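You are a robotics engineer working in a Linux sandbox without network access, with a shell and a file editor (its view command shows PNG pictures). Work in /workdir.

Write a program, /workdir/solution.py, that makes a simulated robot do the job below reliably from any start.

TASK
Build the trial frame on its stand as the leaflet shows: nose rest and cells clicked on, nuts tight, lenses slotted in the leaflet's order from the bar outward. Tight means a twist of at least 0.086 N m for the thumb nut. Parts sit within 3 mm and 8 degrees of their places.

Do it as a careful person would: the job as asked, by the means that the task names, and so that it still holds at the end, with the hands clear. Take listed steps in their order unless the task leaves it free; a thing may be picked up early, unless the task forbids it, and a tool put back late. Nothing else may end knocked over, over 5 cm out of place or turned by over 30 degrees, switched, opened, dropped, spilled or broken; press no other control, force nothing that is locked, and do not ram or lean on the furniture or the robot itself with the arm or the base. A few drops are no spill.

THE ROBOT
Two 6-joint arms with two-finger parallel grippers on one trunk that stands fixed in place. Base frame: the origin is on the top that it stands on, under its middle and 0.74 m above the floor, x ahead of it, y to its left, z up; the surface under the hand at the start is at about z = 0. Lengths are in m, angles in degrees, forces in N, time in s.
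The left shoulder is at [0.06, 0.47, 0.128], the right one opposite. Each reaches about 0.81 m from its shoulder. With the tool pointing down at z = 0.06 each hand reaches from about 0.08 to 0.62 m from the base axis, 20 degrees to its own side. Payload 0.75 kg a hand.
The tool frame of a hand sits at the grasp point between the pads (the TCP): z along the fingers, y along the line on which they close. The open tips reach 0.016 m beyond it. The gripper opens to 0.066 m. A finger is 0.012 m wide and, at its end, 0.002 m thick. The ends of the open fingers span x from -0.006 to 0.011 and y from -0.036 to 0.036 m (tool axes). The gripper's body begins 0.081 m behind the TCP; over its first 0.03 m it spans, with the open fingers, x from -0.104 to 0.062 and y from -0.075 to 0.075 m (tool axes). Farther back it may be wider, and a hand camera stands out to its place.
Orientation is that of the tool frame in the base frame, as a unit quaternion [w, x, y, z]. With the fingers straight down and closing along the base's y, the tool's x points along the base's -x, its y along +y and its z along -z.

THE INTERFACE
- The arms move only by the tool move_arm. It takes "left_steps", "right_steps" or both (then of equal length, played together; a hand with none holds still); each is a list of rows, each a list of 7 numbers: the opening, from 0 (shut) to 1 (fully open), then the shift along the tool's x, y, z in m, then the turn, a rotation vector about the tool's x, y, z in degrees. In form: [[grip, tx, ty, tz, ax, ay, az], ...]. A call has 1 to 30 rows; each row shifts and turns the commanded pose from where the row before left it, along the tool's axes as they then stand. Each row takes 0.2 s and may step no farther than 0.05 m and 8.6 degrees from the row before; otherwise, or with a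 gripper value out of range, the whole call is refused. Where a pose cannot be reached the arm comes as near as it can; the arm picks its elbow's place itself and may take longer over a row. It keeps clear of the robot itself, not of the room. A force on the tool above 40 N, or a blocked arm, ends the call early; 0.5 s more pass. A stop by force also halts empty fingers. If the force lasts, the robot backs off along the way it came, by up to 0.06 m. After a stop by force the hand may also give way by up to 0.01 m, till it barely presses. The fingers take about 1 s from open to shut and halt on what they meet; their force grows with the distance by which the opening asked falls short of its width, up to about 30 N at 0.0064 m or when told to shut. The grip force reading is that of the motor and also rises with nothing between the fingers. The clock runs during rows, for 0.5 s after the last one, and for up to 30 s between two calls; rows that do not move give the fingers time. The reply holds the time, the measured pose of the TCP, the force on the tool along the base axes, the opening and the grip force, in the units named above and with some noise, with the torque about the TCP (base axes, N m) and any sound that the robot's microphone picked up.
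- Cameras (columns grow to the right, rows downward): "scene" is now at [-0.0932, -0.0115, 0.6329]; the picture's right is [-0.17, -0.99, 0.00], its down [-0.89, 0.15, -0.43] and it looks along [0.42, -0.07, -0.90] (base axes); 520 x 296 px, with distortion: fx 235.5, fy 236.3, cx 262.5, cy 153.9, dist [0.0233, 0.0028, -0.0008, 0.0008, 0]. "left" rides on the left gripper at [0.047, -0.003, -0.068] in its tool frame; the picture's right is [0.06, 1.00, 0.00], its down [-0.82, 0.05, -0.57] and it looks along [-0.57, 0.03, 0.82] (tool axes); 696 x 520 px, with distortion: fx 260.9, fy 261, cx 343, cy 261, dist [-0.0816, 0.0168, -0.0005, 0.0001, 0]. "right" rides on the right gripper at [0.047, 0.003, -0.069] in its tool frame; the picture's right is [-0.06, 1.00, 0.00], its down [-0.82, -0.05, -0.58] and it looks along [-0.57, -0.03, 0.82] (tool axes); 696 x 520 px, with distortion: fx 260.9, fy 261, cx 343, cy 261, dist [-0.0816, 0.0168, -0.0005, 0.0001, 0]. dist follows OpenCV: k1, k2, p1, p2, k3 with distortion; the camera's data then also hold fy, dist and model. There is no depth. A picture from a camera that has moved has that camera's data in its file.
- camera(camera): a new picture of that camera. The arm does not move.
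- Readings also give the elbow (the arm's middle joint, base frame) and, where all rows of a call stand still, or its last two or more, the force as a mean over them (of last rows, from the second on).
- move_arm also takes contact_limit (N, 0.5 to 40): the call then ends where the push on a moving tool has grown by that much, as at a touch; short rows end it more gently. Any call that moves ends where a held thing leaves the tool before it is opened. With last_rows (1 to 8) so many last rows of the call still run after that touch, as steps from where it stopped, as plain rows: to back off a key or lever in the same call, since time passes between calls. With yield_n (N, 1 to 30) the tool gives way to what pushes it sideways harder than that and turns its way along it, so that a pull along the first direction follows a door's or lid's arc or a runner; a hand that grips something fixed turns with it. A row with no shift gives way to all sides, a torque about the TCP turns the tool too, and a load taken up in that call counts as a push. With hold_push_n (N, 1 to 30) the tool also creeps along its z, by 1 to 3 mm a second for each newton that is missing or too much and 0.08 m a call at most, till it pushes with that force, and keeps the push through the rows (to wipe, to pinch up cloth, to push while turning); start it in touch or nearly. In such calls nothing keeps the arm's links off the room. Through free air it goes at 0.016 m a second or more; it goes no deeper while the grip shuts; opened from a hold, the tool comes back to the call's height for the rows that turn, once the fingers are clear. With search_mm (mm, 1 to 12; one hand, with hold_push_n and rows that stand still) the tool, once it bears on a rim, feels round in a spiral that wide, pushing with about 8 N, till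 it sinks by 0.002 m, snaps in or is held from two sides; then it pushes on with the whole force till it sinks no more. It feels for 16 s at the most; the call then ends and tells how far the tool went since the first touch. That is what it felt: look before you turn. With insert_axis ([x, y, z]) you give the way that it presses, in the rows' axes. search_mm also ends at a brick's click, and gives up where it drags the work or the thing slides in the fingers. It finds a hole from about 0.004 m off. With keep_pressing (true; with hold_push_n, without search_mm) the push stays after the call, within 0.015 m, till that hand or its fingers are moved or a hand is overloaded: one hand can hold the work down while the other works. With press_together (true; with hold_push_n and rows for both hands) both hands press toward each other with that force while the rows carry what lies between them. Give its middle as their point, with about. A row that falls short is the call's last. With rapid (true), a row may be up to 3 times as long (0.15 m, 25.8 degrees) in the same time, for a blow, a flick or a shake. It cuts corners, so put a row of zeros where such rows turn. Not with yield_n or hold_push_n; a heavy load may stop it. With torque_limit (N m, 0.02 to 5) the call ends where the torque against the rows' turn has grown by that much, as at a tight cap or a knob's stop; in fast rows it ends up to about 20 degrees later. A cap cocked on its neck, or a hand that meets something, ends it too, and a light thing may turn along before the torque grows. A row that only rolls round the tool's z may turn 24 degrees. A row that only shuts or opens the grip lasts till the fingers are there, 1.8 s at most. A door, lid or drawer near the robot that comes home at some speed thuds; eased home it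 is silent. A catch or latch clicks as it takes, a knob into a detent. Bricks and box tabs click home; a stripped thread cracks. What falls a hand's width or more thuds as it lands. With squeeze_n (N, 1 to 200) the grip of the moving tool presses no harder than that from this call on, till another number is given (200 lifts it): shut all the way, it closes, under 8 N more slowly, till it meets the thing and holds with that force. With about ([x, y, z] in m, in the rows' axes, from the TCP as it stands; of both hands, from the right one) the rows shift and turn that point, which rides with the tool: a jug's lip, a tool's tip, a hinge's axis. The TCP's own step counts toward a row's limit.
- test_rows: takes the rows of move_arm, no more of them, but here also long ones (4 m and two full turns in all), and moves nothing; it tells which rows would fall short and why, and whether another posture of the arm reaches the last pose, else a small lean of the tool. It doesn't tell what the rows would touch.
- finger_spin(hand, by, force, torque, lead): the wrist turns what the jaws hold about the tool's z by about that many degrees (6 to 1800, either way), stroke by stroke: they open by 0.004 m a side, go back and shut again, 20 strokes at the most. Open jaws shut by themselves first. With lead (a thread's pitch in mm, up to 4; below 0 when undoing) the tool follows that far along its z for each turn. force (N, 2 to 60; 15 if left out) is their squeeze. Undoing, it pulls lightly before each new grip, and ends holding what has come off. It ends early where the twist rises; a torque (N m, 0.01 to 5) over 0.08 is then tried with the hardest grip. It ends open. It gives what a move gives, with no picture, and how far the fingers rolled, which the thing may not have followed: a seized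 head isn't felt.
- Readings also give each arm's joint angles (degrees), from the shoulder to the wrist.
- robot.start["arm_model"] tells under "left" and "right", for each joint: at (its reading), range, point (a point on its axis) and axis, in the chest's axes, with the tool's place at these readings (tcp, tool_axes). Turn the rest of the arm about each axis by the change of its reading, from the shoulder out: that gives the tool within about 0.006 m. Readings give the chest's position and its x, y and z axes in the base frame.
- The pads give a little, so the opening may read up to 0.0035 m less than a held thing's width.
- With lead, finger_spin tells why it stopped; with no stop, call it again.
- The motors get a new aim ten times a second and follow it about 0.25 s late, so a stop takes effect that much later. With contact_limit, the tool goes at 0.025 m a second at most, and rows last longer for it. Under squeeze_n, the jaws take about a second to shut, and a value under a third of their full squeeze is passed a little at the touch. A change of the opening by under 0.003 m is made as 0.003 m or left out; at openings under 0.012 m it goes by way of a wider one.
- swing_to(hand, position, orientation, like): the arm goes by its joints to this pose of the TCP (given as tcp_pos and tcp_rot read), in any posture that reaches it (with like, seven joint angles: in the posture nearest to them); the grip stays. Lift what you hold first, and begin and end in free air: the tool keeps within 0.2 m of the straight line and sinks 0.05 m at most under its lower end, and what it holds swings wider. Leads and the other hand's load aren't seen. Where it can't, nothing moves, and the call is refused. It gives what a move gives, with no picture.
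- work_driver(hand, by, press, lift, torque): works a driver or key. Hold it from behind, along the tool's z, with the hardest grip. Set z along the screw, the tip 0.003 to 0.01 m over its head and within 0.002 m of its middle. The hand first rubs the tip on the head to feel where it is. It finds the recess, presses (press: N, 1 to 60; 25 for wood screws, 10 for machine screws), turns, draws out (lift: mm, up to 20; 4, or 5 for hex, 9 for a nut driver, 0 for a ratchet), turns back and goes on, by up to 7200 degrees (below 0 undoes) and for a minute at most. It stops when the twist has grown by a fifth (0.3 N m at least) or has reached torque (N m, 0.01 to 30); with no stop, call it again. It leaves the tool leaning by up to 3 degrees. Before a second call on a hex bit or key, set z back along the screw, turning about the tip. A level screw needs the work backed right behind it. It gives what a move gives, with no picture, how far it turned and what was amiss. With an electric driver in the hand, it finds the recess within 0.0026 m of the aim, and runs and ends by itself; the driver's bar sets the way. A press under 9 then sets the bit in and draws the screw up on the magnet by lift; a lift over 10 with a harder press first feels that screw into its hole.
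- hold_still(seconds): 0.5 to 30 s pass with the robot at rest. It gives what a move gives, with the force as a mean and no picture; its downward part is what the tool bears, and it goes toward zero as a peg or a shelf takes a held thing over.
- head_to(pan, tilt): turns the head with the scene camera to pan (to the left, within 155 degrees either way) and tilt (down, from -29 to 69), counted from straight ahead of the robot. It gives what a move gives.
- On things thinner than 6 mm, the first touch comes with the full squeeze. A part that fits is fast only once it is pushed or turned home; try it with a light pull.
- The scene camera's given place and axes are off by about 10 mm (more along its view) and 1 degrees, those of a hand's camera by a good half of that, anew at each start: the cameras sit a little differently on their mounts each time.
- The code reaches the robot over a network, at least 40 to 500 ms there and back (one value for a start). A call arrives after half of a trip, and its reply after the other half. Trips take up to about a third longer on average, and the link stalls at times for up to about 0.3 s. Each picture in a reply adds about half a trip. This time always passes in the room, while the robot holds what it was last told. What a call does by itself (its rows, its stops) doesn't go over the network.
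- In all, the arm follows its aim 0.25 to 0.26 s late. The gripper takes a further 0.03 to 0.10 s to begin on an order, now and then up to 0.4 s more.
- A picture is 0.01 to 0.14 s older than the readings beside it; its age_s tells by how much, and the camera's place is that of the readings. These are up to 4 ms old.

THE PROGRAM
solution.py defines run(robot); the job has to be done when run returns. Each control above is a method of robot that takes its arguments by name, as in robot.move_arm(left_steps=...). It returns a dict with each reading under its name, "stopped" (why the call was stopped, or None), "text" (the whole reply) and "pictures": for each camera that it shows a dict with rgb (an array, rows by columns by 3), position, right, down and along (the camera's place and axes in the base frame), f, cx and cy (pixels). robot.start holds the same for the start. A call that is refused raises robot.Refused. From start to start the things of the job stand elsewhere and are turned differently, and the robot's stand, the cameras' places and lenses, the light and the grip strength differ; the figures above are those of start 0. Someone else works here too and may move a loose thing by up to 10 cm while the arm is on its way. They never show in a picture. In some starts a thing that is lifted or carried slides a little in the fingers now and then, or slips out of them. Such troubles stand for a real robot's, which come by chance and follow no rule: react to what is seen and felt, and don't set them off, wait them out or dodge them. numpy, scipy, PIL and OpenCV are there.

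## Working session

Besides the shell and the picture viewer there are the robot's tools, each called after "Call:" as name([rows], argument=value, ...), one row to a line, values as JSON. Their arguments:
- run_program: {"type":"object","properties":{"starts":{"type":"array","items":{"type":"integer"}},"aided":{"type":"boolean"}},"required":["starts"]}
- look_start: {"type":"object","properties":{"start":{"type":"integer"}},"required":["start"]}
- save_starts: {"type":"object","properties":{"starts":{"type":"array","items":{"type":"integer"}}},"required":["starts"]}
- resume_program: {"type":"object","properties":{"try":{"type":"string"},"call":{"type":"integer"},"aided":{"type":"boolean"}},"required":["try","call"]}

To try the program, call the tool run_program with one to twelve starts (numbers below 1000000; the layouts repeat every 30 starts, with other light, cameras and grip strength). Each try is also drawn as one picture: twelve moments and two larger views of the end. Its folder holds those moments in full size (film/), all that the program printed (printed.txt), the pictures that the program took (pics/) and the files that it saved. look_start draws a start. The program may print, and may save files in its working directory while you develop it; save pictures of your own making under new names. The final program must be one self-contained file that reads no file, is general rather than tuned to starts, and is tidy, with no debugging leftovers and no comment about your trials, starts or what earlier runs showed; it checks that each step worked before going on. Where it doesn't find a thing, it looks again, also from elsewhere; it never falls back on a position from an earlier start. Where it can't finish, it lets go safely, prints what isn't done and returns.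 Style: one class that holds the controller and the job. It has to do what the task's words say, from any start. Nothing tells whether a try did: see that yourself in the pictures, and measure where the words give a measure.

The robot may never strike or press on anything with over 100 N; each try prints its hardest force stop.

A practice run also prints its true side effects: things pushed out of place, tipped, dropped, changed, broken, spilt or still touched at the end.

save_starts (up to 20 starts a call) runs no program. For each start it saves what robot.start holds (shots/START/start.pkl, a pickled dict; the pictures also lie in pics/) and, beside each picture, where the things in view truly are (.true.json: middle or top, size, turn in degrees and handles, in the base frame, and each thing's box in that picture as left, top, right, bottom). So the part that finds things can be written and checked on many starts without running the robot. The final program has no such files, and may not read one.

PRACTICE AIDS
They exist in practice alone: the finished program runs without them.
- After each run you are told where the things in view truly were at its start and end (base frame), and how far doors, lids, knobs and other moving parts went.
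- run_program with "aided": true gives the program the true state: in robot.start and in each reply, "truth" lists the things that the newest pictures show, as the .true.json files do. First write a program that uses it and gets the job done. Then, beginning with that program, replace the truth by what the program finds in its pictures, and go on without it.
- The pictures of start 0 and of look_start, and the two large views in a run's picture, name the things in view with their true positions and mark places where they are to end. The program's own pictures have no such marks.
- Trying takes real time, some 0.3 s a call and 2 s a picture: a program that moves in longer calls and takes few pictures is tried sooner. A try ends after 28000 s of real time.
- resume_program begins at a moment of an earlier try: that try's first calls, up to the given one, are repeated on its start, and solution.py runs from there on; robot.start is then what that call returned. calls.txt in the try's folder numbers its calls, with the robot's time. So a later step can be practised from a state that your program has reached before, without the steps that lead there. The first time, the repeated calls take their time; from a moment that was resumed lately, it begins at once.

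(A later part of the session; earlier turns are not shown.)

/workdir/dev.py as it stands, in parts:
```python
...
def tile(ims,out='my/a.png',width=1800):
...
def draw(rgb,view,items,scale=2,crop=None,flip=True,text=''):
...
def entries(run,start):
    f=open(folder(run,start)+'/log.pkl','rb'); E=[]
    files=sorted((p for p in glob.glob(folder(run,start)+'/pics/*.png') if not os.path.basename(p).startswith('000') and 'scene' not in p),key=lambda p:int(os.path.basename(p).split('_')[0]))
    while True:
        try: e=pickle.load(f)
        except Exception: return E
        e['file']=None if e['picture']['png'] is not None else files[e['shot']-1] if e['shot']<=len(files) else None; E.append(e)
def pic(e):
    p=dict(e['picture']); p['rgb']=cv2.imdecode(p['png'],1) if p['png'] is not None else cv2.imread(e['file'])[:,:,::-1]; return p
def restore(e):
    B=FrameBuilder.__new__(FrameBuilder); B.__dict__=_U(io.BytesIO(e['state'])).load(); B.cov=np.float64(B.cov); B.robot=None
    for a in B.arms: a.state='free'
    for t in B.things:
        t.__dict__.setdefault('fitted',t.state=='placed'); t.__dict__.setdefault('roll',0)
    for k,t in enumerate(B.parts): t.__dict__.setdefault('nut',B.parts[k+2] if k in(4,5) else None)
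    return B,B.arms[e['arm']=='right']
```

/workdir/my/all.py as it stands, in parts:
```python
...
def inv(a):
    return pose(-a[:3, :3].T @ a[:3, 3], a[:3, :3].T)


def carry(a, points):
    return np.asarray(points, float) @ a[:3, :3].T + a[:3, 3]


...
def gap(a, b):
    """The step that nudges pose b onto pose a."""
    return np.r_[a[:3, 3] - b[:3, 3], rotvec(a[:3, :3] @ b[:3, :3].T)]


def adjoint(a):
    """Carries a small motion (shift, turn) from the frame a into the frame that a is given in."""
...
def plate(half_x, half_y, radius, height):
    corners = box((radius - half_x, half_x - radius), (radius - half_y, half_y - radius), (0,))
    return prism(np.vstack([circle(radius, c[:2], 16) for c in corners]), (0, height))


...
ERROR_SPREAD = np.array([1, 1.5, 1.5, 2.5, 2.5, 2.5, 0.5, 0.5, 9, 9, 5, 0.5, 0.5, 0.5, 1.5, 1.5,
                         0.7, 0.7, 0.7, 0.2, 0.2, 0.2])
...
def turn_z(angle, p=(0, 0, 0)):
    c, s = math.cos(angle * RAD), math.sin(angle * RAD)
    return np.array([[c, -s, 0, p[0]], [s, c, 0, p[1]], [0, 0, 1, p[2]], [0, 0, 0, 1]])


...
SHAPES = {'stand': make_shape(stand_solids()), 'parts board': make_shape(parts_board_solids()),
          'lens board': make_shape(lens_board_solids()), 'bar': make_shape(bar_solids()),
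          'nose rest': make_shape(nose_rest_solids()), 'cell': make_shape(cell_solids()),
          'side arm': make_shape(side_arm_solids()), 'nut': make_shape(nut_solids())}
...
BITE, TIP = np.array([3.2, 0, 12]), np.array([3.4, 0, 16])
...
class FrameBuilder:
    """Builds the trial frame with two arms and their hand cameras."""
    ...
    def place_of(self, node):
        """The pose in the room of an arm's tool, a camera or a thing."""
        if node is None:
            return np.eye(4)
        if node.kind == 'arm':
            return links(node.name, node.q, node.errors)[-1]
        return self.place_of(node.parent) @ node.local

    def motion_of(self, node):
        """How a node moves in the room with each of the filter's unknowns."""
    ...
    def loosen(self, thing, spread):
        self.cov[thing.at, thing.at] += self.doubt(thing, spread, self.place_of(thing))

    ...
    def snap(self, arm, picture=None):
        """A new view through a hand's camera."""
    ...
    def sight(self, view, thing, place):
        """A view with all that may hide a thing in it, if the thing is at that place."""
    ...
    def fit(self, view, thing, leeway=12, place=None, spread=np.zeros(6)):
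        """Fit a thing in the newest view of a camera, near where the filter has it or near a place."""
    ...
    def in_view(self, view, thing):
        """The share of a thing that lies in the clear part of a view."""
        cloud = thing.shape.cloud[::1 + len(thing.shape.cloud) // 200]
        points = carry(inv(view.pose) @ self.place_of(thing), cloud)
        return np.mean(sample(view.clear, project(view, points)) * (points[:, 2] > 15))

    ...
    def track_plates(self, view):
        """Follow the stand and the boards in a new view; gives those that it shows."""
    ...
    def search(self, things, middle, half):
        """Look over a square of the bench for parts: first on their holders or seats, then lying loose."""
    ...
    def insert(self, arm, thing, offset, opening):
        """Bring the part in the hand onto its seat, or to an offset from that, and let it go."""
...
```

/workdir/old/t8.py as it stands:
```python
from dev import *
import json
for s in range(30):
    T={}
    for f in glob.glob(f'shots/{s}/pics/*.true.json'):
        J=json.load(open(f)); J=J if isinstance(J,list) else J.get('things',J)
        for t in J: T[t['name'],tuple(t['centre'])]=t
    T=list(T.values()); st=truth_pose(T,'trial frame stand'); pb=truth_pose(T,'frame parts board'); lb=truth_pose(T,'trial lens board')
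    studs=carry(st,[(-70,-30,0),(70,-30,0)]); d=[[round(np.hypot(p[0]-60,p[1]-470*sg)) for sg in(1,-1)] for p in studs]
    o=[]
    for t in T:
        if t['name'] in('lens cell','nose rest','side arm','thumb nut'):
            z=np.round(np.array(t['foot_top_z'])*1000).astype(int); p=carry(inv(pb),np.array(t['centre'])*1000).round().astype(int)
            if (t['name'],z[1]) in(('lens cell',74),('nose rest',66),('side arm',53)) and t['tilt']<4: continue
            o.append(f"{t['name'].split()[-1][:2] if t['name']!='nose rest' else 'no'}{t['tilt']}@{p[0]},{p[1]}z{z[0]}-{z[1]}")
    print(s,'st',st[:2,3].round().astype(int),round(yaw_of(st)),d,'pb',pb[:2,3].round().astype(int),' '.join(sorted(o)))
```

```bash
cd /workdir/my && cat > q83.py <<'EOF'
import sys; sys.path.insert(0,'/workdir')
from dev import *
FrameBuilder.note=lambda s,*a:None
run,s=int(sys.argv[1]),int(sys.argv[2]); ims=[]
for e in entries(run,s):
    if not int(sys.argv[3])<=e['shot']<=int(sys.argv[4]) or not e['file']: continue
    B,arm=restore(e)
    for x in B.things: x.shape=SHAPES[x.model]
    t=B.parts[0]
    if arm.load is not t: continue
    S=[x for x in e['truth'] if x['name']=='trial frame stand']; C=[x for x in e['truth'] if x['name']=='bridge bar']
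    if not S or not C: continue
    S=turn_z(S[0]['yaw'],np.array(S[0]['centre'])*(1000,1000,0))
    def err(st): return carry(inv(st)@B.place_of(t),t.shape.middle)-carry(inv(S),np.array(C[0]['centre'])*1000)
    v=B.snap(arm,pic(e)); B.loosen(B.stand,(0.15,0.15,0,0,0,0.05))
    near=B.fit(v,B.stand); far=B.fit(v,B.stand,spread=(3,3,2,.7,.7,1))
    free=B.fit(v,B.stand,place=far.place,spread=(6,6,6,2,2,2))
    moves = adjoint(inv(B.place_of(B.stand))) @ (B.motion_of(B.stand)- B.motion_of(arm.camera))
    sd=np.sqrt(np.diag(moves@B.cov@moves.T))
    print(e['shot'],e['where'][-2],'prior',err(B.place_of(B.stand)),'sd',sd,'near',err(near.place),round(near.support,3),near.count,round(near.reach,1),'far',err(far.place),round(far.support,3),far.count,'free',err(free.place),round(free.support,3),'d',gap(far.place,near.place))
EOF
python q83.py 45 325 13 32
```

```text
13 see_seat prior [0.29 0.36 2.29] sd [1.83 1.63 1.27 0.27 0.28 0.27] near [-0.03  0.41  1.84] 0.758 407 11.1 far [-0.05  0.41  1.83] 0.758 407 free [-0.05  0.4   1.83] 0.758 d [-0.01  0.01  0.01  0.01  0.01  0.  ]
14 approach prior [-0.59 -0.16  0.83] sd [0.41 0.4  0.38 0.1  0.15 0.13] near [-0.7  -0.03  1.35] 0.748 404 4.0 far [-0.69  0.1   1.51] 0.75 389 free [-0.71  0.12  1.52] 0.741 d [-0.17  0.03 -0.14  0.09  0.08 -0.07]
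15 approach prior [-0.15  0.96  3.57] sd [1.3  1.28 1.01 0.24 0.27 0.33] near [-0.21  0.78  2.05] 0.683 422 9.1 far [-0.22  0.75  2.02] 0.687 423 free [-0.22  0.74  2.01] 0.685 d [-0.02  0.01  0.02 -0.01  0.03 -0.  ]
16 approach prior [-0.42  0.22  3.96] sd [1.29 1.27 0.98 0.24 0.29 0.33] near [-0.55  0.5   1.57] 0.737 399 9.4 far [-0.55  0.47  1.52] 0.736 400 free [-0.55  0.46  1.52] 0.737 d [ 0.   -0.01  0.04 -0.03  0.    0.  ]
17 see_seat prior [-0.02 -0.03  3.42] sd [1.25 1.21 0.93 0.23 0.28 0.31] near [0.22 0.12 1.33] 0.75 401 7.9 far [0.19 0.08 1.28] 0.755 397 free [0.2  0.07 1.27] 0.756 d [-0.02 -0.    0.03 -0.02  0.03  0.  ]
18 approach prior [-0.35  0.08  1.99] sd [0.35 0.34 0.33 0.09 0.14 0.12] near [-0.52  0.03  2.04] 0.778 385 4.0 far [-0.59  0.01  2.06] 0.776 390 free [-0.59  0.01  2.06] 0.776 d [-0.07  0.04 -0.02  0.02  0.08  0.01]
19 approach prior [-0.59  0.07  3.83] sd [1.29 1.28 1.   0.24 0.26 0.33] near [-0.86 -0.16  1.95] 0.719 429 9.4 far [-0.89 -0.18  1.96] 0.717 427 free [-0.9  -0.18  1.95] 0.718 d [-0.01  0.   -0.02  0.    0.03  0.01]
20 see_seat prior [-0.72 -0.16  3.3 ] sd [1.26 1.22 0.93 0.23 0.27 0.31] near [-0.57  0.09  1.12] 0.762 345 7.9 far [-0.53 -0.    1.04] 0.741 354 free [-0.53 -0.    1.03] 0.745 d [-0.   -0.    0.06 -0.05 -0.   -0.  ]
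21 approach prior [-0.38  0.07  1.93] sd [0.38 0.37 0.35 0.1  0.15 0.12] near [-0.61 -0.14  1.75] 0.757 360 4.0 far [-0.68 -0.17  1.72] 0.756 363 free [-0.69 -0.18  1.72] 0.755 d [-0.05  0.03  0.03  0.01  0.06  0.01]
22 approach prior [-0.36  1.15  1.94] sd [0.39 0.39 0.35 0.1  0.13 0.12] near [-0.47  0.56  1.3 ] 0.715 398 4.0 far [-0.5   0.54  1.24] 0.716 400 free [-0.49  0.53  1.23] 0.719 d [-0.02  0.01  0.06  0.    0.04  0.  ]
23 see_seat prior [ 0.13 -0.44  3.12] sd [1.25 1.21 0.93 0.23 0.28 0.3 ] near [ 0.46 -0.3   1.46] 0.721 364 7.7 far [ 0.43 -0.48  1.39] 0.73 362 free [ 0.44 -0.5   1.37] 0.729 d [ 0.06 -0.02  0.03 -0.08  0.01  0.03]
24 approach prior [-0.88  0.11  1.74] sd [0.39 0.38 0.36 0.1  0.15 0.13] near [-0.99  0.51  1.81] 0.675 421 4.0 far [-1.    0.6   1.86] 0.678 416 free [-1.    0.6   1.84] 0.675 d [-0.09  0.   -0.03  0.05  0.05 -0.03]
25 approach prior [-0.44  0.51  1.74] sd [0.39 0.39 0.35 0.1  0.13 0.12] near [-0.65  0.35  1.86] 0.717 425 4.0 far [-0.74  0.29  1.89] 0.706 430 free [-0.76  0.27  1.87] 0.704 d [-0.03  0.03 -0.05 -0.    0.07  0.04]
26 see_seat prior [-0.73 -0.08  3.9 ] sd [1.24 1.2  0.93 0.23 0.27 0.3 ] near [-0.61 -0.08  2.03] 0.718 371 7.6 far [-0.53 -0.2   1.92] 0.718 369 free [-0.52 -0.22  1.9 ] 0.718 d [ 0.02 -0.01  0.08 -0.07 -0.02 -0.  ]
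27 approach prior [-0.76  0.59  1.47] sd [0.39 0.38 0.36 0.1  0.14 0.12] near [-1.    0.55  1.55] 0.717 378 4.0 far [-1.06  0.54  1.64] 0.712 379 free [-1.06  0.55  1.65] 0.712 d [-0.08  0.04 -0.09  0.03  0.07  0.01]
28 approach prior [-0.62 -0.19  1.56] sd [0.39 0.38 0.35 0.1  0.13 0.12] near [-0.53 -0.26  1.69] 0.735 405 4.0 far [-0.54 -0.3   1.65] 0.744 395 free [-0.54 -0.3   1.65] 0.744 d [-0.04  0.    0.02 -0.02  0.05 -0.01]
29 see_seat prior [-0.8   0.26  3.99] sd [1.26 1.23 0.93 0.23 0.27 0.31] near [-0.61  0.42  1.9 ] 0.757 365 7.9 far [-0.6   0.37  1.86] 0.759 366 free [-0.6   0.39  1.87] 0.759 d [-0.   -0.01  0.02 -0.03  0.   -0.  ]
30 approach prior [-0.12 -0.01  1.33] sd [0.38 0.37 0.35 0.1  0.15 0.12] near [-0.4  -0.03  1.42] 0.779 382 4.0 far [-0.46 -0.05  1.45] 0.774 388 free [-0.46 -0.04  1.45] 0.774 d [-0.03  0.02 -0.03  0.02  0.05  0.01]
31 approach prior [-0.71  0.11  3.48] sd [1.29 1.28 1.   0.24 0.27 0.33] near [-0.73  0.36  1.68] 0.726 410 9.3 far [-0.76  0.33  1.67] 0.727 410 free [-0.76  0.33  1.66] 0.726 d [-0.04  0.01  0.   -0.    0.05  0.  ]
32 see_seat prior [-0.32  0.56  3.59] sd [1.25 1.22 0.93 0.23 0.27 0.31] near [-0.45  0.34  1.15] 0.757 372 7.9 far [-0.5   0.3   1.11] 0.757 373 free [-0.47  0.36  1.11] 0.762 d [ 0.02 -0.01  0.03 -0.02  0.02  0.01]
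```

```bash
cd /workdir/my && grep -E '#(13|14|15|16|19|22) ' ../runs/045_start325/log.txt; cat > q84.py <<'EOF'
import sys; sys.path.insert(0,'/workdir')
from dev import *
FrameBuilder.note=lambda s,*a:None
run,s=int(sys.argv[1]),int(sys.argv[2]); ims=[]
for e in entries(run,s):
    if not int(sys.argv[3])<=e['shot']<=int(sys.argv[4]) or not e['file']: continue
    B,arm=restore(e)
    for x in B.things: x.shape=SHAPES[x.model]
    t=B.parts[0]
    if arm.load is not t: continue
    S=[x for x in e['truth'] if x['name']=='trial frame stand']; C=[x for x in e['truth'] if x['name']=='bridge bar']
    if not S or not C: continue
    S=turn_z(S[0]['yaw'],np.array(S[0]['centre'])*(1000,1000,0))
    def err(): return carry(inv(B.place_of(B.stand))@B.place_of(t),t.shape.middle)-carry(inv(S),np.array(C[0]['centre'])*1000)
    v=B.snap(arm,pic(e))
    print(e['shot'],'prior',err(),[(p.name,round(B.in_view(v,p),2)) for p in B.plates])
    acc=B.accept
    def accept(view,thing,fit,gate=math.inf):
        r=acc(view,thing,fit,gate); print('    ',thing.name,round(fit.support,2),fit.count,'surprise',round(fit.surprise,1),r,'moved',gap(fit.place,fit.prior),'err',err()); return r
    B.accept=accept
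    B.track_plates(v)
    if e['shot'] in (15,22): ims.append(draw(pic(e)['rgb'],v,[(p.shape,B.place_of(p),B.sight(v,p,B.place_of(p))[1]) for p in B.plates],2,flip=False))
print([(x['name'],x['centre'],x.get('tilt'),x.get('yaw')) for x in e['truth'] if 'board' in x['name'] or 'stand' in x['name'] or 'tray' in x['name']])
tile(ims[:1],out='/workdir/my/a.png',width=1400)
EOF
python q84.py 45 325 13 22
```

```text
    81 c38  #13 R stand 73,73 n407 d0.5/0.1; lens board 73,73 n426 d0.3/0.1; parts board 70,71 n315 d1.0/0.1; bar 68,67 n368 d0.1/0.3
    83 c40  #14 R stand 72,72 n404 d2.0/0.4; lens board 74,73 n446 d3.4/0.4; parts board 65,70 n280 d0.8/0.5; bar 67,61 n368 d0.0/0.1
    89 c46  #15 R stand 66,66 n422 d1.0/0.3; lens board 74,75 n464 d2.2/0.3; parts board 61,68 n268 d1.2/0.3; bar 64,60 n367 d0.0/0.0
    97 c53  #16 R lens board 75,75 n450 d1.4/0.2; stand 71,71 n399 d0.5/0.2; parts board 57,68 n265 d0.4/0.2; bar 64,59 n367 d0.0/0.1
   114 c68  #19 R lens board 72,72 n457 d1.4/0.2; stand 69,69 n429 d0.8/0.2; parts board 58,66 n262 d1.0/0.2; bar 64,55 n368 d0.0/0.1
   131 c83  #22 R lens board 74,75 n462 d5.8/0.9; stand 69,69 n397 d2.4/0.9; parts board 58,68 n260 d2.8/0.9; bar 65,61 n368 d0.0/0.1
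13 prior [0.29 0.36 2.29] [('stand', np.float32(0.53)), ('parts board', np.float32(0.2)), ('lens board', np.float32(0.45))]
     stand 0.76 407 surprise 0.3 True moved [0.09 0.03 0.48 0.09 0.09 0.02] err [0.03 0.39 1.87]
     lens board 0.76 426 surprise 0.1 True moved [-0.02  0.29  0.08 -0.03  0.02 -0.  ] err [0.02 0.36 1.88]
     parts board 0.73 315 surprise 0.9 True moved [-0.26  0.43  0.38  0.06 -0.07  0.02] err [0.09 0.41 1.82]
14 prior [-0.59 -0.16  0.83] [('stand', np.float32(0.45)), ('parts board', np.float32(0.16)), ('lens board', np.float32(0.45))]
     stand 0.75 404 surprise 2.1 True moved [-0.28 -0.18 -0.56 -0.02  0.19  0.01] err [-0.57 -0.02  1.16]
     lens board 0.76 446 surprise 0.2 True moved [-0.21  0.26 -0.02 -0.01  0.   -0.03] err [-0.56 -0.02  1.18]
     parts board 0.74 272 surprise 7.7 True moved [ 1.75  2.55 -0.85  1.36 -0.83 -0.53] err [-0.54 -0.08  2.97]
15 prior [-0.15  0.96  3.57] [('stand', np.float32(0.44)), ('parts board', np.float32(0.12)), ('lens board', np.float32(0.44))]
     stand 0.68 422 surprise 3.0 True moved [-0.29 -0.48  1.3  -0.41  0.25  0.06] err [-0.21  0.89  2.18]
     lens board 0.77 464 surprise 0.4 True moved [-0.17 -0.07  0.58 -0.11 -0.   -0.04] err [-0.16  0.85  2.06]
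     parts board 0.72 265 surprise 16.5 True moved [ 2.7   3.75 -0.55  2.15 -0.99 -0.55] err [-0.2   0.72  4.64]
16 prior [-0.42  0.22  3.96] [('stand', np.float32(0.43)), ('parts board', np.float32(0.11)), ('lens board', np.float32(0.44))]
     lens board 0.77 450 surprise 6.7 True moved [ 0.09 -1.    4.6  -0.59  0.11  0.08] err [-0.57  0.59  1.75]
     stand 0.74 399 surprise 0.6 True moved [-0.32  0.08  0.15 -0.02  0.21  0.02] err [-0.5   0.54  1.58]
     parts board 0.72 266 surprise 22.1 True moved [ 2.63  3.71 -0.69  2.49 -1.1  -0.53] err [-0.53  0.5   4.56]
17 prior [-0.02 -0.03  3.42] [('stand', np.float32(0.52)), ('parts board', np.float32(0.19)), ('lens board', np.float32(0.45))]
     stand 0.75 401 surprise 5.6 True moved [-0.77 -1.17  1.78 -0.53  0.29 -0.17] err [0.16 0.36 1.6 ]
     lens board 0.74 446 surprise 1.4 True moved [ 0.05  0.12  1.1  -0.22  0.04 -0.01] err [0.19 0.18 1.38]
     parts board 0.75 327 surprise 2.5 True moved [-1.15 -1.22 -0.    0.01 -0.03  0.26] err [0.21 0.17 1.44]
18 prior [-0.35  0.08  1.99] [('stand', np.float32(0.45)), ('parts board', np.float32(0.16)), ('lens board', np.float32(0.45))]
     stand 0.78 385 surprise 0.2 True moved [-0.03 -0.03 -0.07 -0.    0.11 -0.01] err [-0.42  0.07  2.02]
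     lens board 0.75 449 surprise 0.2 True moved [-0.15  0.19  0.3  -0.06  0.01 -0.04] err [-0.41  0.05  1.99]
     parts board 0.72 277 surprise 9.3 True moved [ 2.13  2.67 -0.87  1.58 -0.98 -0.65] err [-0.41  0.01  3.9 ]
19 prior [-0.59  0.07  3.83] [('stand', np.float32(0.43)), ('parts board', np.float32(0.11)), ('lens board', np.float32(0.44))]
     lens board 0.75 457 surprise 3.8 True moved [ 0.22 -0.34  3.51 -0.48  0.05  0.04] err [-0.74  0.09  2.19]
     stand 0.72 429 surprise 0.9 True moved [-0.2   0.15  0.17 -0.03  0.25  0.05] err [-0.78 -0.08  2.  ]
     parts board 0.7 264 surprise 15.2 True moved [ 2.79  3.41 -0.78  1.97 -1.03 -0.53] err [-0.84 -0.2   4.54]
20 prior [-0.72 -0.16  3.3 ] [('stand', np.float32(0.51)), ('parts board', np.float32(0.19)), ('lens board', np.float32(0.45))]
     stand 0.76 345 surprise 5.1 True moved [-0.81 -1.05  1.93 -0.42  0.3  -0.08] err [-0.59  0.24  1.38]
     lens board 0.77 440 surprise 0.7 True moved [ 0.02  0.15  0.78 -0.15  0.02  0.01] err [-0.56  0.1   1.23]
     parts board 0.73 325 surprise 1.6 True moved [-0.87 -0.93  0.15  0.02 -0.07  0.18] err [-0.51  0.13  1.26]
21 prior [-0.38  0.07  1.93] [('stand', np.float32(0.46)), ('parts board', np.float32(0.16)), ('lens board', np.float32(0.45))]
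     stand 0.76 360 surprise 0.6 True moved [0.06 0.15 0.16 0.02 0.13 0.02] err [-0.5  -0.08  1.82]
     lens board 0.77 451 surprise 0.3 True moved [ 0.22  0.23  0.19 -0.04 -0.01  0.  ] err [-0.5 -0.1  1.8]
     parts board 0.67 291 surprise 1.2 True moved [ 0.03  0.1   0.17  0.03 -0.05  0.13] err [-0.49 -0.09  1.82]
22 prior [-0.36  1.15  1.94] [('stand', np.float32(0.41)), ('parts board', np.float32(0.11)), ('lens board', np.float32(0.43))]
     lens board 0.77 462 surprise 0.4 True moved [ 0.14  0.37  0.23 -0.03 -0.01 -0.07] err [-0.37  1.06  1.9 ]
     stand 0.72 397 surprise 4.0 True moved [ 0.17  0.57  0.64  0.09  0.07 -0.01] err [-0.43  0.66  1.52]
     parts board 0.72 257 surprise 21.7 True moved [ 3.64  4.61 -0.13  2.55 -0.95 -0.69] err [-0.54  0.41  4.3 ]
[('trial frame stand', [0.276, -0.073, 0.041], 0, -22.0), ('frame parts board', [0.322, 0.153, 0.035], 0, -90.0)]
```

```bash
cd /workdir/my && cat t8.py; cat ../dev.py | head -80; nproc; ls ../runs | tail -50 | tr '\n' ' '
```

```text
import glob,pickle,time,sys
exec(compile(''.join(open(f).read() for f in sorted(glob.glob('/workdir/src/[a-z]_*.py'))),'/workdir/my/all.py','exec'))
open('/workdir/my/all.py','w').write(''.join(open(f).read() for f in sorted(glob.glob('/workdir/src/[a-z]_*.py'))))
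from lib import sheet,load
np.set_printoptions(precision=2,suppress=True,linewidth=190)
def tile(ims,out='my/a.png',width=1800):
    rows=[[]]
    for im in ims:
        if rows[-1] and sum(i.shape[1]+4 for i in rows[-1])+im.shape[1]>width: rows.append([])
        rows[-1].append(im)
    R=[]
    for r in rows:
        h=max(i.shape[0] for i in r); x=np.hstack([cv2.copyMakeBorder(i,0,h-i.shape[0]+4,0,4,0) for i in r]); R.append(x)
    w=max(r.shape[1] for r in R); cv2.imwrite(out,np.vstack([cv2.copyMakeBorder(r,0,0,0,w-r.shape[1],0) for r in R]))
MOUNT={'left':pose((47.05,-2.82,-68.7),(-28.083,-26.428,83.64)),'right':pose((47.05,2.82,-68.7),(-26.85,-28.553,90.216))}
def start_truth(s):
    import json; T={}
    for f in glob.glob(f'/workdir/shots/{s}/pics/*.true.json'):
        for t in json.load(open(f))['things']: T[t['name'],tuple(t['centre'])]=t
    return list(T.values())
class Fake:
    class Refused(Exception): pass
    def __init__(s,start): s.start=start
def fake(s): return Fake(pickle.load(open(f'/workdir/shots/{s}/start.pkl','rb')))
def draw(rgb,view,items,scale=2,crop=None,flip=True,text=''):
    "items: (shape, place in room[, others]) or fit lines"
    im=cv2.resize(np.uint8(rgb)[:,:,::-1],None,fx=scale,fy=scale,interpolation=cv2.INTER_CUBIC); P=[]
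    for it in items:
        o=outline(view,it[0],inv(view.pose)@it[1],it[2] if len(it)>2 else (),2.5); P.append(o.pixel)
        if not len(o.pixel): continue
        off,w=find_edges(view,o,3); g=borne_out(off,w,np.zeros(len(off)),1.0)
        for p,gg in zip(o.pixel,g): cv2.circle(im,tuple(np.round(((p+0.5)*scale-0.5)*4).astype(int)),3,(0,255,0) if gg>0.3 else (0,0,255),-1,cv2.LINE_AA,2)
    if crop is not None and len(np.vstack(P)):
        P=np.vstack(P if crop>0 else P[-1:]); lo=np.maximum(0,(P.min(0)-abs(crop))*scale).astype(int); hi=((P.max(0)+abs(crop))*scale).astype(int); im=im[lo[1]:hi[1],lo[0]:hi[0]]
    im=np.ascontiguousarray(im[::-1,::-1] if flip else im)
    if text: cv2.putText(im,text,(3,14),0,0.5,(255,0,255),1,cv2.LINE_AA)
    return im
STARTS=list(range(30))+[46,76,106,136,166,196,226,256]
class Sim:
    "kinematic stand-in for the robot: rows are followed exactly"
    class Refused(Exception): pass
    def __init__(s,n):
        s.start=fake(n).start; s.T={h:tool_reading(s.start,h) for h in SIDE}; s.op={h:66. for h in SIDE}; s.t=0; s.q={h:joints_for(h,s.T[h]) for h in SIDE}
        s.m={h:inv(s.T[h])@camera_reading(s.start['pictures'][h]) for h in SIDE}
    def reply(s):
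        r={'stopped':None,'time':s.t,'text':''}
        for h,T in s.T.items():
            q=s.q[h]; T=links(h,q)[-1]; x,y,z,w=Rotation.from_matrix(T[:3,:3]).as_quat()
            r.update({h+'_tcp_pos':T[:3,3]/1000,h+'_tcp_rot':[w,x,y,z],h+'_joint angles':np.insert(q,2,0),h+'_opening':s.op[h]/1000,h+'_ft_force':[0,0,0],h+'_torque':[0,0,0],h+'_grip_force':0})
        return r
    def play(s,h):
        a=joints_for(h,s.T[h]); s.q[h]=np.clip(s.q[h],a-drag(a,1),a-drag(a,-1))
    def swing_to(s,hand,position,orientation,like):
        s.T[hand]=tool_reading({hand+'_tcp_pos':position,hand+'_tcp_rot':orientation},hand); s.play(hand); return s.reply()
    def move_arm(s,**kw):
        for h in SIDE:
            for r in kw.get(h+'_steps',[]): s.T[h]=s.T[h]@pose(np.array(r[1:4])*1000,r[4:]); s.op[h]=66*r[0]; s.t+=0.2; s.play(h)
        return s.reply()
    def camera(s,camera):
        C=tool_reading(s.reply(),camera)@s.m[camera]; p=dict(s.start['pictures'][camera]); p.update(position=C[:3,3]/1000,right=C[:3,0],down=C[:3,1],along=C[:3,2]); return {'pictures':{camera:p}}
import io,os,json
class _U(pickle.Unpickler):
    def persistent_load(s,k): return SHAPES.get(k)
    def find_class(s,m,n): return Node if n in('Node','SimpleNamespace') else super().find_class(m,n)
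def folder(run,start): return f'/workdir/runs/{run:03d}_start{start}'
def entries(run,start):
    f=open(folder(run,start)+'/log.pkl','rb'); E=[]
    files=sorted((p for p in glob.glob(folder(run,start)+'/pics/*.png') if not os.path.basename(p).startswith('000') and 'scene' not in p),key=lambda p:int(os.path.basename(p).split('_')[0]))
    while True:
        try: e=pickle.load(f)
        except Exception: return E
        e['file']=None if e['picture']['png'] is not None else files[e['shot']-1] if e['shot']<=len(files) else None; E.append(e)
def pic(e):
    p=dict(e['picture']); p['rgb']=cv2.imdecode(p['png'],1) if p['png'] is not None else cv2.imread(e['file'])[:,:,::-1]; return p
def restore(e):
    B=FrameBuilder.__new__(FrameBuilder); B.__dict__=_U(io.BytesIO(e['state'])).load(); B.cov=np.float64(B.cov); B.robot=None
    for a in B.arms: a.state='free'
    for t in B.things:
        t.__dict__.setdefault('fitted',t.state=='placed'); t.__dict__.setdefault('roll',0)
    for k,t in enumerate(B.parts): t.__dict__.setdefault('nut',B.parts[k+2] if k in(4,5) else None)
2
037_start105 037_start107 037_start108 037_start109 037_start113 037_start114 037_start127 037_start286 037_start98 038_start109 039_start109 040_start300 040_start301 040_start302 040_start303 040_start304 040_start305 040_start306 040_start307 040_start308 040_start309 040_start310 040_start311 041_start300 042_start300 043_start342 043_start343 043_start344 043_start345 043_start346 043_start347 043_start348 043_start349 043_start350 043_start351 043_start352 043_start353 044_start324 044_start325 044_start326 044_start327 044_start328 044_start329 044_start330 044_start331 044_start332 044_start333 044_start334 044_start335 045_start325 cat: t8.py: No such file or directory
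```

```bash
cd /workdir && cat t8.py; sed -n 80,120p dev.py; ls runs | tr '\n' ' ' | grep -oE '0(35|37|43)_start[0-9]+' | tr '\n' ' '; echo; for r in 035 037 043; do cat runs/${r}_start*/log.txt | grep -c '#[0-9]* [LR] '; done
```

```text
# bias of held part relative to stand at the last look before an insertion: estimate - truth, in the stand's frame
exec(open('dev.py').read()); import re
TN={'bridge bar':'bar','lens cell':'cell','thumb nut':'nut','nose rest':'nose rest','side arm':'side arm','minus sphere lens':'red lens','plus sphere lens':'black lens','minus cylinder lens':'yellow lens','plus cylinder lens':'blue lens','filter lens':'green lens','prism lens':'white lens'}
if os.environ.get('MOD'): exec(os.environ['MOD'])
R={}
for d in sorted(sum((glob.glob(f'runs/{int(r):03d}_start*') for r in sys.argv[1].split(',')),[])):
    run,s=map(int,re.findall(r'\d+',d)); got=set()
    for e in entries(run,s):
        if 'insert' not in e['where'] or 'approach' not in e['where'] or not e['truth'] or not e['file']: continue
        B,arm=restore(e); t=arm.load
        if t is None or t.name in got or (len(sys.argv)>2 and t.kind!=sys.argv[2]): continue
        got.add(t.name)
        for x in B.things: x.shape=SHAPES[x.model]
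        v=B.snap(arm,pic(e)); B.track_plates(v)
        S=[x for x in e['truth'] if x['name']=='trial frame stand']; C=[x for x in e['truth'] if TN.get(x['name'])==t.model]
        if not S or not C: continue
        S=turn_z(S[0]['yaw'],np.array(S[0]['centre'])*(1000,1000,0))
        def err(place):
            est=carry(inv(B.place_of(B.stand))@place,t.shape.middle); return min((est-carry(inv(S),np.array(c['centre'])*1000) for c in C),key=np.linalg.norm)
        f=B.fit(v,t,spread=(3,0.3,3,1,3,1)); B.track(v,t)
        tool=inv(B.place_of(B.stand))@B.place_of(arm); sg=np.sign(tool[0,0])
        R.setdefault(t.kind,[]).append(np.r_[err(B.place_of(t)),err(f.place),sg,merit(f)])
        if os.environ.get("V"): print(run,s,e["shot"],t.name,R[t.kind][-1])
for k,r in R.items():
    r=np.array(r); x=r[:,:6].copy(); x[:,[0,3]]*=r[:,6:7]
    print(k,len(r),'filter',x[:,:3].mean(0),x[:,:3].std(0),'free',x[:,3:].mean(0),x[:,3:].std(0),'merit',r[:,7].mean().round(2))
    for k,t in enumerate(B.parts): t.__dict__.setdefault('nut',B.parts[k+2] if k in(4,5) else None)
    return B,B.arms[e['arm']=='right']
035_start100 035_start103 035_start118 035_start119 035_start77 035_start80 035_start81 035_start82 035_start84 035_start90 035_start95 035_start97 037_start101 037_start102 037_start104 037_start105 037_start107 037_start108 037_start109 037_start113 037_start114 037_start127 037_start286 037_start98 043_start342 043_start343 043_start344 043_start345 043_start346 043_start347 043_start348 043_start349 043_start350 043_start351 043_start352 043_start353 
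2968
2182
2198
```

```bash
cd /workdir/my && cat > q85.py <<'EOF'
# shots in which a later plate is taken by its wide fit: what that does to the hand's place over the nearest plate
import sys,re; sys.path.insert(0,'/workdir')
from dev import *
FrameBuilder.note=lambda s,*a:None
TN={'bridge bar':'bar','lens cell':'cell','thumb nut':'nut','nose rest':'nose rest','side arm':'side arm','minus sphere lens':'red lens','plus sphere lens':'black lens','minus cylinder lens':'yellow lens','plus cylinder lens':'blue lens','filter lens':'green lens','prism lens':'white lens'}
def new_track_plate(self, view, plate):
    self.loosen(plate, (0.15, 0.15, 0, 0, 0, 0.05))
    near = self.fit(view, plate)
    far = self.fit(view, plate, spread=(3, 3, 2, 0.7, 0.7, 1)) if near.count > 200 else near
    plain = near.support > 0.45 + 15 / (near.count + 1) and near.count > 70 + near.reach ** 2
    if plain and near.support > far.support - 0.04 and self.accept(view, plate, near, 30):
        view.trace.append(plate.name[0]+'N'); view.vouched=True
        return True
    if far is near or far.support < 0.45 + 30 / (far.count + 1):
        view.trace.append(plate.name[0]+'-'); return False
    if not (MODE and view.vouched):
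        tool = np.arange(view.arm.at.stop - 6, view.arm.at.stop)
        self.cov[tool, tool] += 4 * ERROR_SPREAD[-6:] ** 2
    self.loosen(plate, (3, 3, 0, 0, 0, 1))
    r=self.accept(view, plate, far, 40); view.trace.append(plate.name[0]+('F' if r else 'x')+f'({self.in_view(view,plate):.2f},{far.surprise:.0f})'); return r
FrameBuilder.track_plate=new_track_plate
for d in sorted(sum((glob.glob(f'/workdir/runs/{int(r):03d}_start*') for r in sys.argv[1].split(',')),[])):
    run,s=map(int,re.findall(r'\d+',d)); want=set()
    for l in open(d+'/log.txt'):
        m=re.search(r'#(\d+) [LR] (.*)',l)
        if not m: continue
        P=re.findall(r'(!?)(stand|parts board|lens board) (\d+),(\d+)',m[2])
        if any(not a and (int(f)-int(n)>=3 or int(n)<50) for a,_,n,f in P[1:]): want.add(int(m[1]))
    for e in entries(run,s):
        if e['shot'] not in want or not e['file']: continue
        out=[]
        for MODE in 0,1:
            B,arm=restore(e)
            for x in B.things: x.shape=SHAPES[x.model]
            if any(p.state=='unseen' for p in B.plates): break
            v=B.snap(arm,pic(e)); v.trace=[]; v.vouched=False
            P=min(B.plates,key=lambda p:np.linalg.norm(B.place_of(p)[:2,3]-B.place_of(arm)[:2,3]))
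            seen=B.track_plates(v)
            if not any('N' in a for a in v.trace) or not any('F' in a for a in v.trace[[('N' in a) for a in v.trace].index(True):]) and not MODE: break
            if P not in seen: out.append((v.trace,None,None,None)); continue
            g=B.fit(v,P,spread=(4,4,4,1,1,1))
            off=carry(inv(B.place_of(P))@B.place_of(arm),BITE)-carry(inv(g.place)@B.place_of(arm),BITE)
            err=None; t=arm.load
            if t is not None and e['truth'] and P is B.stand:
                S=[x for x in e['truth'] if x['name']=='trial frame stand']; C=[x for x in e['truth'] if TN.get(x['name'])==t.model]
                if S and C:
                    S=turn_z(S[0]['yaw'],np.array(S[0]['centre'])*(1000,1000,0)); est=carry(inv(B.place_of(B.stand))@B.place_of(t),t.shape.middle)
                    err=min((est-carry(inv(S),np.array(c['centre'])*1000) for c in C),key=np.linalg.norm)
            out.append((v.trace,off,err,B.in_view(v,P)))
        if len(out)==2:
            f=lambda x:'-' if x is None else str(np.round(x,1))
            print(run,s,e['shot'],e['where'][-2][:8],P.name[0],'| old',' '.join(out[0][0]),f(out[0][1]),f(out[0][2]),'| new',out[1][0][-1],f(out[1][1]),f(out[1][2]),flush=True)
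EOF
(timeout 550 python q85.py 43,45 > q85a.txt 2>&1 &) ; timeout 550 python q85.py 37 > q85b.txt 2>&1; sleep 20; wc -l q85a.txt q85b.txt; head -70 q85a.txt
```

```text
   69 q85a.txt
   73 q85b.txt
  142 total
43 342 22 approach p | old pN sF(0.46,4) lN [-0.7 -0.  -0.2] - | new lN [-0.1 -0.   0.1] -
43 342 139 insert s | old lN sF(0.37,2) pN [ 0.1 -0.1 -0.2] - | new pN [ 0.2 -0.3 -0.7] -
43 343 51 hand_ove s | old pN sN lF(0.15,6) [0.5 0.1 1.2] [-1.  -0.9  1.9] | new lF(0.15,8) [ 0.5 -0.1  0. ] [-1.  -0.9  0.6]
43 343 82 look_aro p | old pN sF(0.32,3) [ 0.1 -0.2  0.8] - | new sF(0.32,8) [ 0.3 -0.2 -0.1] -
43 343 176 hand_ove s | old lN sF(0.54,3) [ 0.8 -0.7 -1.4] - | new sF(0.54,8) [ 0.7 -0.5 -2.7] -
43 344 27 approach s | old pN sN lF(0.16,6) [ 0.7 -0.5  0.7] - | new lF(0.16,8) [ 0.6 -0.4 -0.6] -
43 344 125 see_seat s | old pN sN lF(0.14,17) [0.3 0.1 0.3] - | new lF(0.14,23) [ 0.2  0.2 -0.7] -
43 344 126 approach s | old pN sN lF(0.13,24) [0.5 0.6 0.4] - | new lF(0.13,26) [ 0.5  0.6 -1. ] -
43 344 128 see_seat s | old pN sN lF(0.16,12) [ 0.5 -0.   0.3] - | new lF(0.15,17) [ 0.5  0.  -0.5] -
43 344 129 approach s | old pN sN lF(0.14,17) [ 0.5 -0.1  0.1] - | new lF(0.14,24) [ 0.5 -0.1 -1.2] -
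43 344 131 see_seat s | old pN sN lF(0.13,18) [0.4 0.1 0.4] - | new lF(0.13,19) [ 0.4  0.  -0.6] -
43 344 132 approach s | old pN sN lF(0.12,28) [ 0.6 -0.2  0.2] - | new lF(0.12,29) [ 0.5 -0.2 -1.3] -
43 344 133 leave_nu s | old sN pN lF(0.10,30) [-0.   0.3  0.7] - | new lF(0.10,32) [ 0.1  0.3 -0.6] -
43 345 21 approach p | old pN sF(0.09,5) [-0.  -0.2  0.6] - | new sF(0.10,6) [ 0.  -0.  -0.7] -
43 345 61 hand_ove s | old pN sN lF(0.12,4) [-1.4  0.2  1.2] [-0.1  0.5  2.8] | new lF(0.12,5) [-1.3  0.3  0.2] [-0.1  0.5  1.7]
43 345 77 pick p | old pN sF(0.19,3) [-0.3 -0.2  1.2] - | new sF(0.19,3) [-0.1 -0.1  0.1] -
43 345 90 pick p | old pN sF(0.16,10) [-0.4  0.1  2.2] - | new sF(0.16,11) [ 0. -0.  0.] -
43 345 146 approach s | old lN sN pF(0.10,1) [ 0.  -0.1 -0.2] [-0.   0.3  0.1] | new pF(0.10,1) [ 0.  -0.2 -0.4] [-0.   0.2 -0.1]
43 346 74 see_seat s | old lN sF(0.37,4) [-1.1 -3.  -2.1] [0.2 0.2 2.2] | new sF(0.37,10) [-1.1 -0.3 -1.9] [-0.3  0.1  1. ]
43 347 94 see_seat s | old sN pF(0.10,6) l- [-0.8 -0.2 -0.6] - | new l- [-0.7 -0.2 -0.6] -
43 347 98 approach s | old sN l- pF(0.10,5) [-0.4 -0.2 -0.6] - | new pF(0.10,6) [-0.2 -0.1 -0.7] -
43 347 100 see_seat s | old sN l- pF(0.10,6) [-0.5 -0.2 -0.3] - | new pF(0.10,7) [-0.4 -0.2 -0.4] -
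43 347 101 approach s | old sN l- pF(0.09,10) [-0.7 -0.3 -1. ] - | new pF(0.09,11) [-0.7 -0.2 -1.2] -
43 348 101 approach s | old lN sN pF(0.12,7) [-0.3 -0.1  0.4] - | new pF(0.12,8) [-0.2 -0.1 -0.3] -
43 348 106 see_seat s | old lN sN pF(0.11,8) [-0.3 -0.1  0.3] - | new pF(0.11,9) [-0.1 -0.  -0.5] -
43 348 107 approach s | old lN sN pF(0.11,11) [-0.3 -0.4  0.5] - | new pF(0.11,11) [-0.2 -0.3 -0.7] -
43 348 131 see_seat s | old sN lN pF(0.11,3) [-0.5 -0.3 -0.4] [ 0.5 -0.3  1.8] | new pF(0.11,3) [-0.6 -0.3 -0.7] [ 0.4 -0.2  1.5]
43 348 147 see_seat s | old sN lN pF(0.11,3) [ 0.2 -0.2 -0.3] [0.3 0.8 2. ] | new pF(0.11,3) [ 0.2  0.1 -0.6] [0.1 0.9 1.7]
43 348 163 see_seat s | old sN l- pF(0.11,3) [-0.4 -0.5 -0.4] [0.9 0.2 2. ] | new pF(0.11,3) [-0.4 -0.4 -0.7] [0.8 0.3 1.6]
43 348 179 approach s | old sN lN pF(0.17,3) [-0.1  0.   0.5] - | new pF(0.17,3) [ 0.   0.  -0.2] -
43 350 46 approach s | old sN pF(0.12,21) lF(0.09,6) [-0.5  0.  -0.7] [-0.3  0.2  0.4] | new lN [-0.1 -0.  -0.3] [0.2 0.2 0.8]
43 350 129 see_seat s | old pN sN lF(0.17,6) [0.3 0.1 0.1] - | new lF(0.17,9) [ 0.3  0.1 -0.5] -
43 350 130 approach s | old pN sN lF(0.16,7) [0.7 0.2 0. ] - | new lF(0.16,10) [ 0.7  0.1 -1.1] -
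43 350 131 leave_nu s | old pN sN lF(0.16,9) [0.2 0.3 0.1] - | new lF(0.16,15) [ 0.3  0.1 -0.8] -
43 351 49 insert s | old sN lN pF(0.09,4) [-0.1  0.   0.1] - | new pF(0.09,3) [-0.   0.  -0.4] -
43 351 122 pick l | old lN sF(0.15,4) [-0.3  0.4  0.8] - | new sF(0.15,8) [-0.3  0.4  0.1] -
43 351 123 approach l | old lN sF(0.14,16) [-0.6  0.5  1.4] - | new sF(0.14,25) [-0.8  0.6  0.1] -
43 351 124 pick l | old lN sF(0.14,8) [-0.9  0.5  1.4] - | new sF(0.14,15) [-1.1  0.6  0.3] -
43 351 138 approach l | old lN sF(0.16,3) [ 0.   0.1 -0.1] - | new sF(0.15,13) [-0.1  0.1 -0.2] -
43 352 38 approach s | old sN pF(0.09,10) l- [-0.   0.   1.4] [-0.4 -0.1  1. ] | new pF(0.09,10) [-0.1 -0.  -0.5] [-0.4 -0.1 -1. ]
43 352 60 pick p | old pN sF(0.15,3) [-0.4 -0.2  1.4] - | new sF(0.15,3) [-0.   0.1 -0.2] -
43 352 85 see_seat s | old lN sN pF(0.10,35) [-0.7  0.1  0.5] - | new pF(0.10,34) [-0.5 -0.1 -1.2] -
43 352 88 see_seat s | old lN sN pF(0.10,37) [-0.8 -0.   0.6] - | new pF(0.10,37) [-0.6 -0.1 -1.1] -
43 352 105 see_seat s | old pN sN lF(0.17,6) [ 0.3 -0.2 -0.1] - | new lF(0.17,8) [ 0.2 -0.2 -0.6] -
43 352 106 approach s | old pN sN lF(0.16,11) [ 0.5 -0.4  0.1] - | new lF(0.16,17) [ 0.4 -0.3 -0.5] -
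43 352 109 approach s | old pN sN lF(0.16,9) [ 0.2 -0.1 -0. ] - | new lF(0.16,13) [ 0.2 -0.2 -0.7] -
43 352 110 leave_nu s | old sN lF(0.14,7) [ 0.4  0.3 -0. ] - | new lF(0.14,9) [ 0.4  0.1 -0.7] -
43 352 111 see_seat s | old pN sN lF(0.17,10) [ 0.3 -0.2  0.1] - | new lF(0.17,15) [ 0.4 -0.3 -0.7] -
43 352 112 approach s | old pN sN lF(0.16,12) [0.9 0.  0. ] - | new lF(0.16,18) [ 0.8  0.  -0.7] -
43 352 113 leave_nu s | old pN sN lF(0.15,11) [ 0.3  0.1 -0.1] - | new lF(0.15,17) [ 0.4 -0.  -0.9] -
43 353 37 approach p | old pN sF(0.13,11) [-0.3  0.3  2.5] - | new sF(0.13,22) [0.  0.  0.4] -
43 353 38 pick p | old pN sF(0.14,9) [-0.   0.   3.4] - | new sF(0.14,20) [ 0.2 -0.   0.7] -
43 353 90 pick p | old pN sF(0.24,4) [0.2 0.1 1.5] - | new sF(0.24,4) [0.5 0.  0.3] -
45 325 14 approach s | old sN lN pF(0.16,8) [ 0.1 -0.2  1.4] [-0.5 -0.1  3. ] | new pF(0.16,9) [ 0.1 -0.1 -0.3] [-0.5  0.   1.2]
45 325 15 approach s | old sN lN pF(0.12,17) [ 0.  -0.1  2.6] [-0.2  0.7  4.6] | new pF(0.12,19) [0.1 0.2 0.1] [-0.2  0.9  2.1]
45 325 16 approach s | old lN sN pF(0.11,22) [ 0. -0.  3.] [-0.5  0.5  4.6] | new pF(0.11,26) [0.  0.1 0.1] [-0.5  0.6  1.7]
45 325 18 approach s | old sN lN pF(0.16,9) [ 0.2 -0.1  1.8] [-0.4  0.   3.9] | new pF(0.16,11) [ 0.2  0.1 -0. ] [-0.4  0.1  2. ]
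45 325 19 approach s | old lN sN pF(0.11,15) [ 0.  -0.1  2.6] [-0.8 -0.2  4.5] | new pF(0.11,18) [0.1 0.1 0.1] [-0.8 -0.   2.1]
45 325 22 approach s | old lN sN pF(0.11,22) [-0.  -0.2  3.1] [-0.5  0.4  4.3] | new pF(0.11,26) [0.1 0.2 0.3] [-0.4  0.7  1.5]
45 325 25 approach s | old sN lN pF(0.12,14) [ 0.1 -0.   2.3] [-0.6  0.3  4.2] | new pF(0.12,16) [ 0.2  0.2 -0. ] [-0.6  0.5  1.9]
45 325 28 approach s | old sN lN pF(0.11,17) [-0.  -0.1  2.6] [-0.6 -0.3  4.2] | new pF(0.11,20) [0.  0.1 0. ] [-0.5 -0.2  1.7]
45 325 30 approach s | old lN sN pF(0.16,11) [ 0.2 -0.   1.8] [-0.3 -0.   3.3] | new pF(0.16,13) [ 0.2  0.1 -0.1] [-0.2  0.   1.4]
45 325 31 approach s | old lN sN pF(0.12,19) [ 0.  -0.1  3. ] [-0.7  0.3  4.7] | new pF(0.12,21) [0.1 0.1 0.1] [-0.6  0.5  1.8]
45 325 34 approach s | old lN sN pF(0.11,17) [ 0.1 -0.1  2.5] [-0.8  0.5  4.3] | new pF(0.11,20) [ 0.1  0.1 -0.1] [-0.8  0.6  1.8]
45 325 37 approach s | old sN lN pF(0.11,20) [ 0.  -0.1  2.8] [-0.5  0.3  4.8] | new pF(0.11,23) [0.1 0.1 0.1] [-0.4  0.5  2.1]
45 325 39 approach s | old lN sN pF(0.16,12) [ 0.  -0.   2.2] [-0.2  0.4  3.6] | new pF(0.16,14) [0.  0.1 0.1] [-0.2  0.5  1.4]
45 325 40 approach s | old lN sN pF(0.11,22) [ 0.  -0.2  3.2] [-0.6 -0.5  5. ] | new pF(0.11,25) [0.1 0.1 0.1] [-0.5 -0.2  2. ]
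45 325 43 approach s | old lN sN pF(0.11,21) [ 0.1 -0.1  2.8] [-0.4 -0.4  4. ] | new pF(0.11,24) [ 0.2  0.1 -0.1] [-0.3 -0.3  1.2]
45 325 44 approach s | old lN sN pF(0.12,20) [ 0.1 -0.1  3.1] [-0.8 -0.   4.7] | new pF(0.12,23) [0.1 0.2 0.2] [-0.8  0.2  1.8]
```

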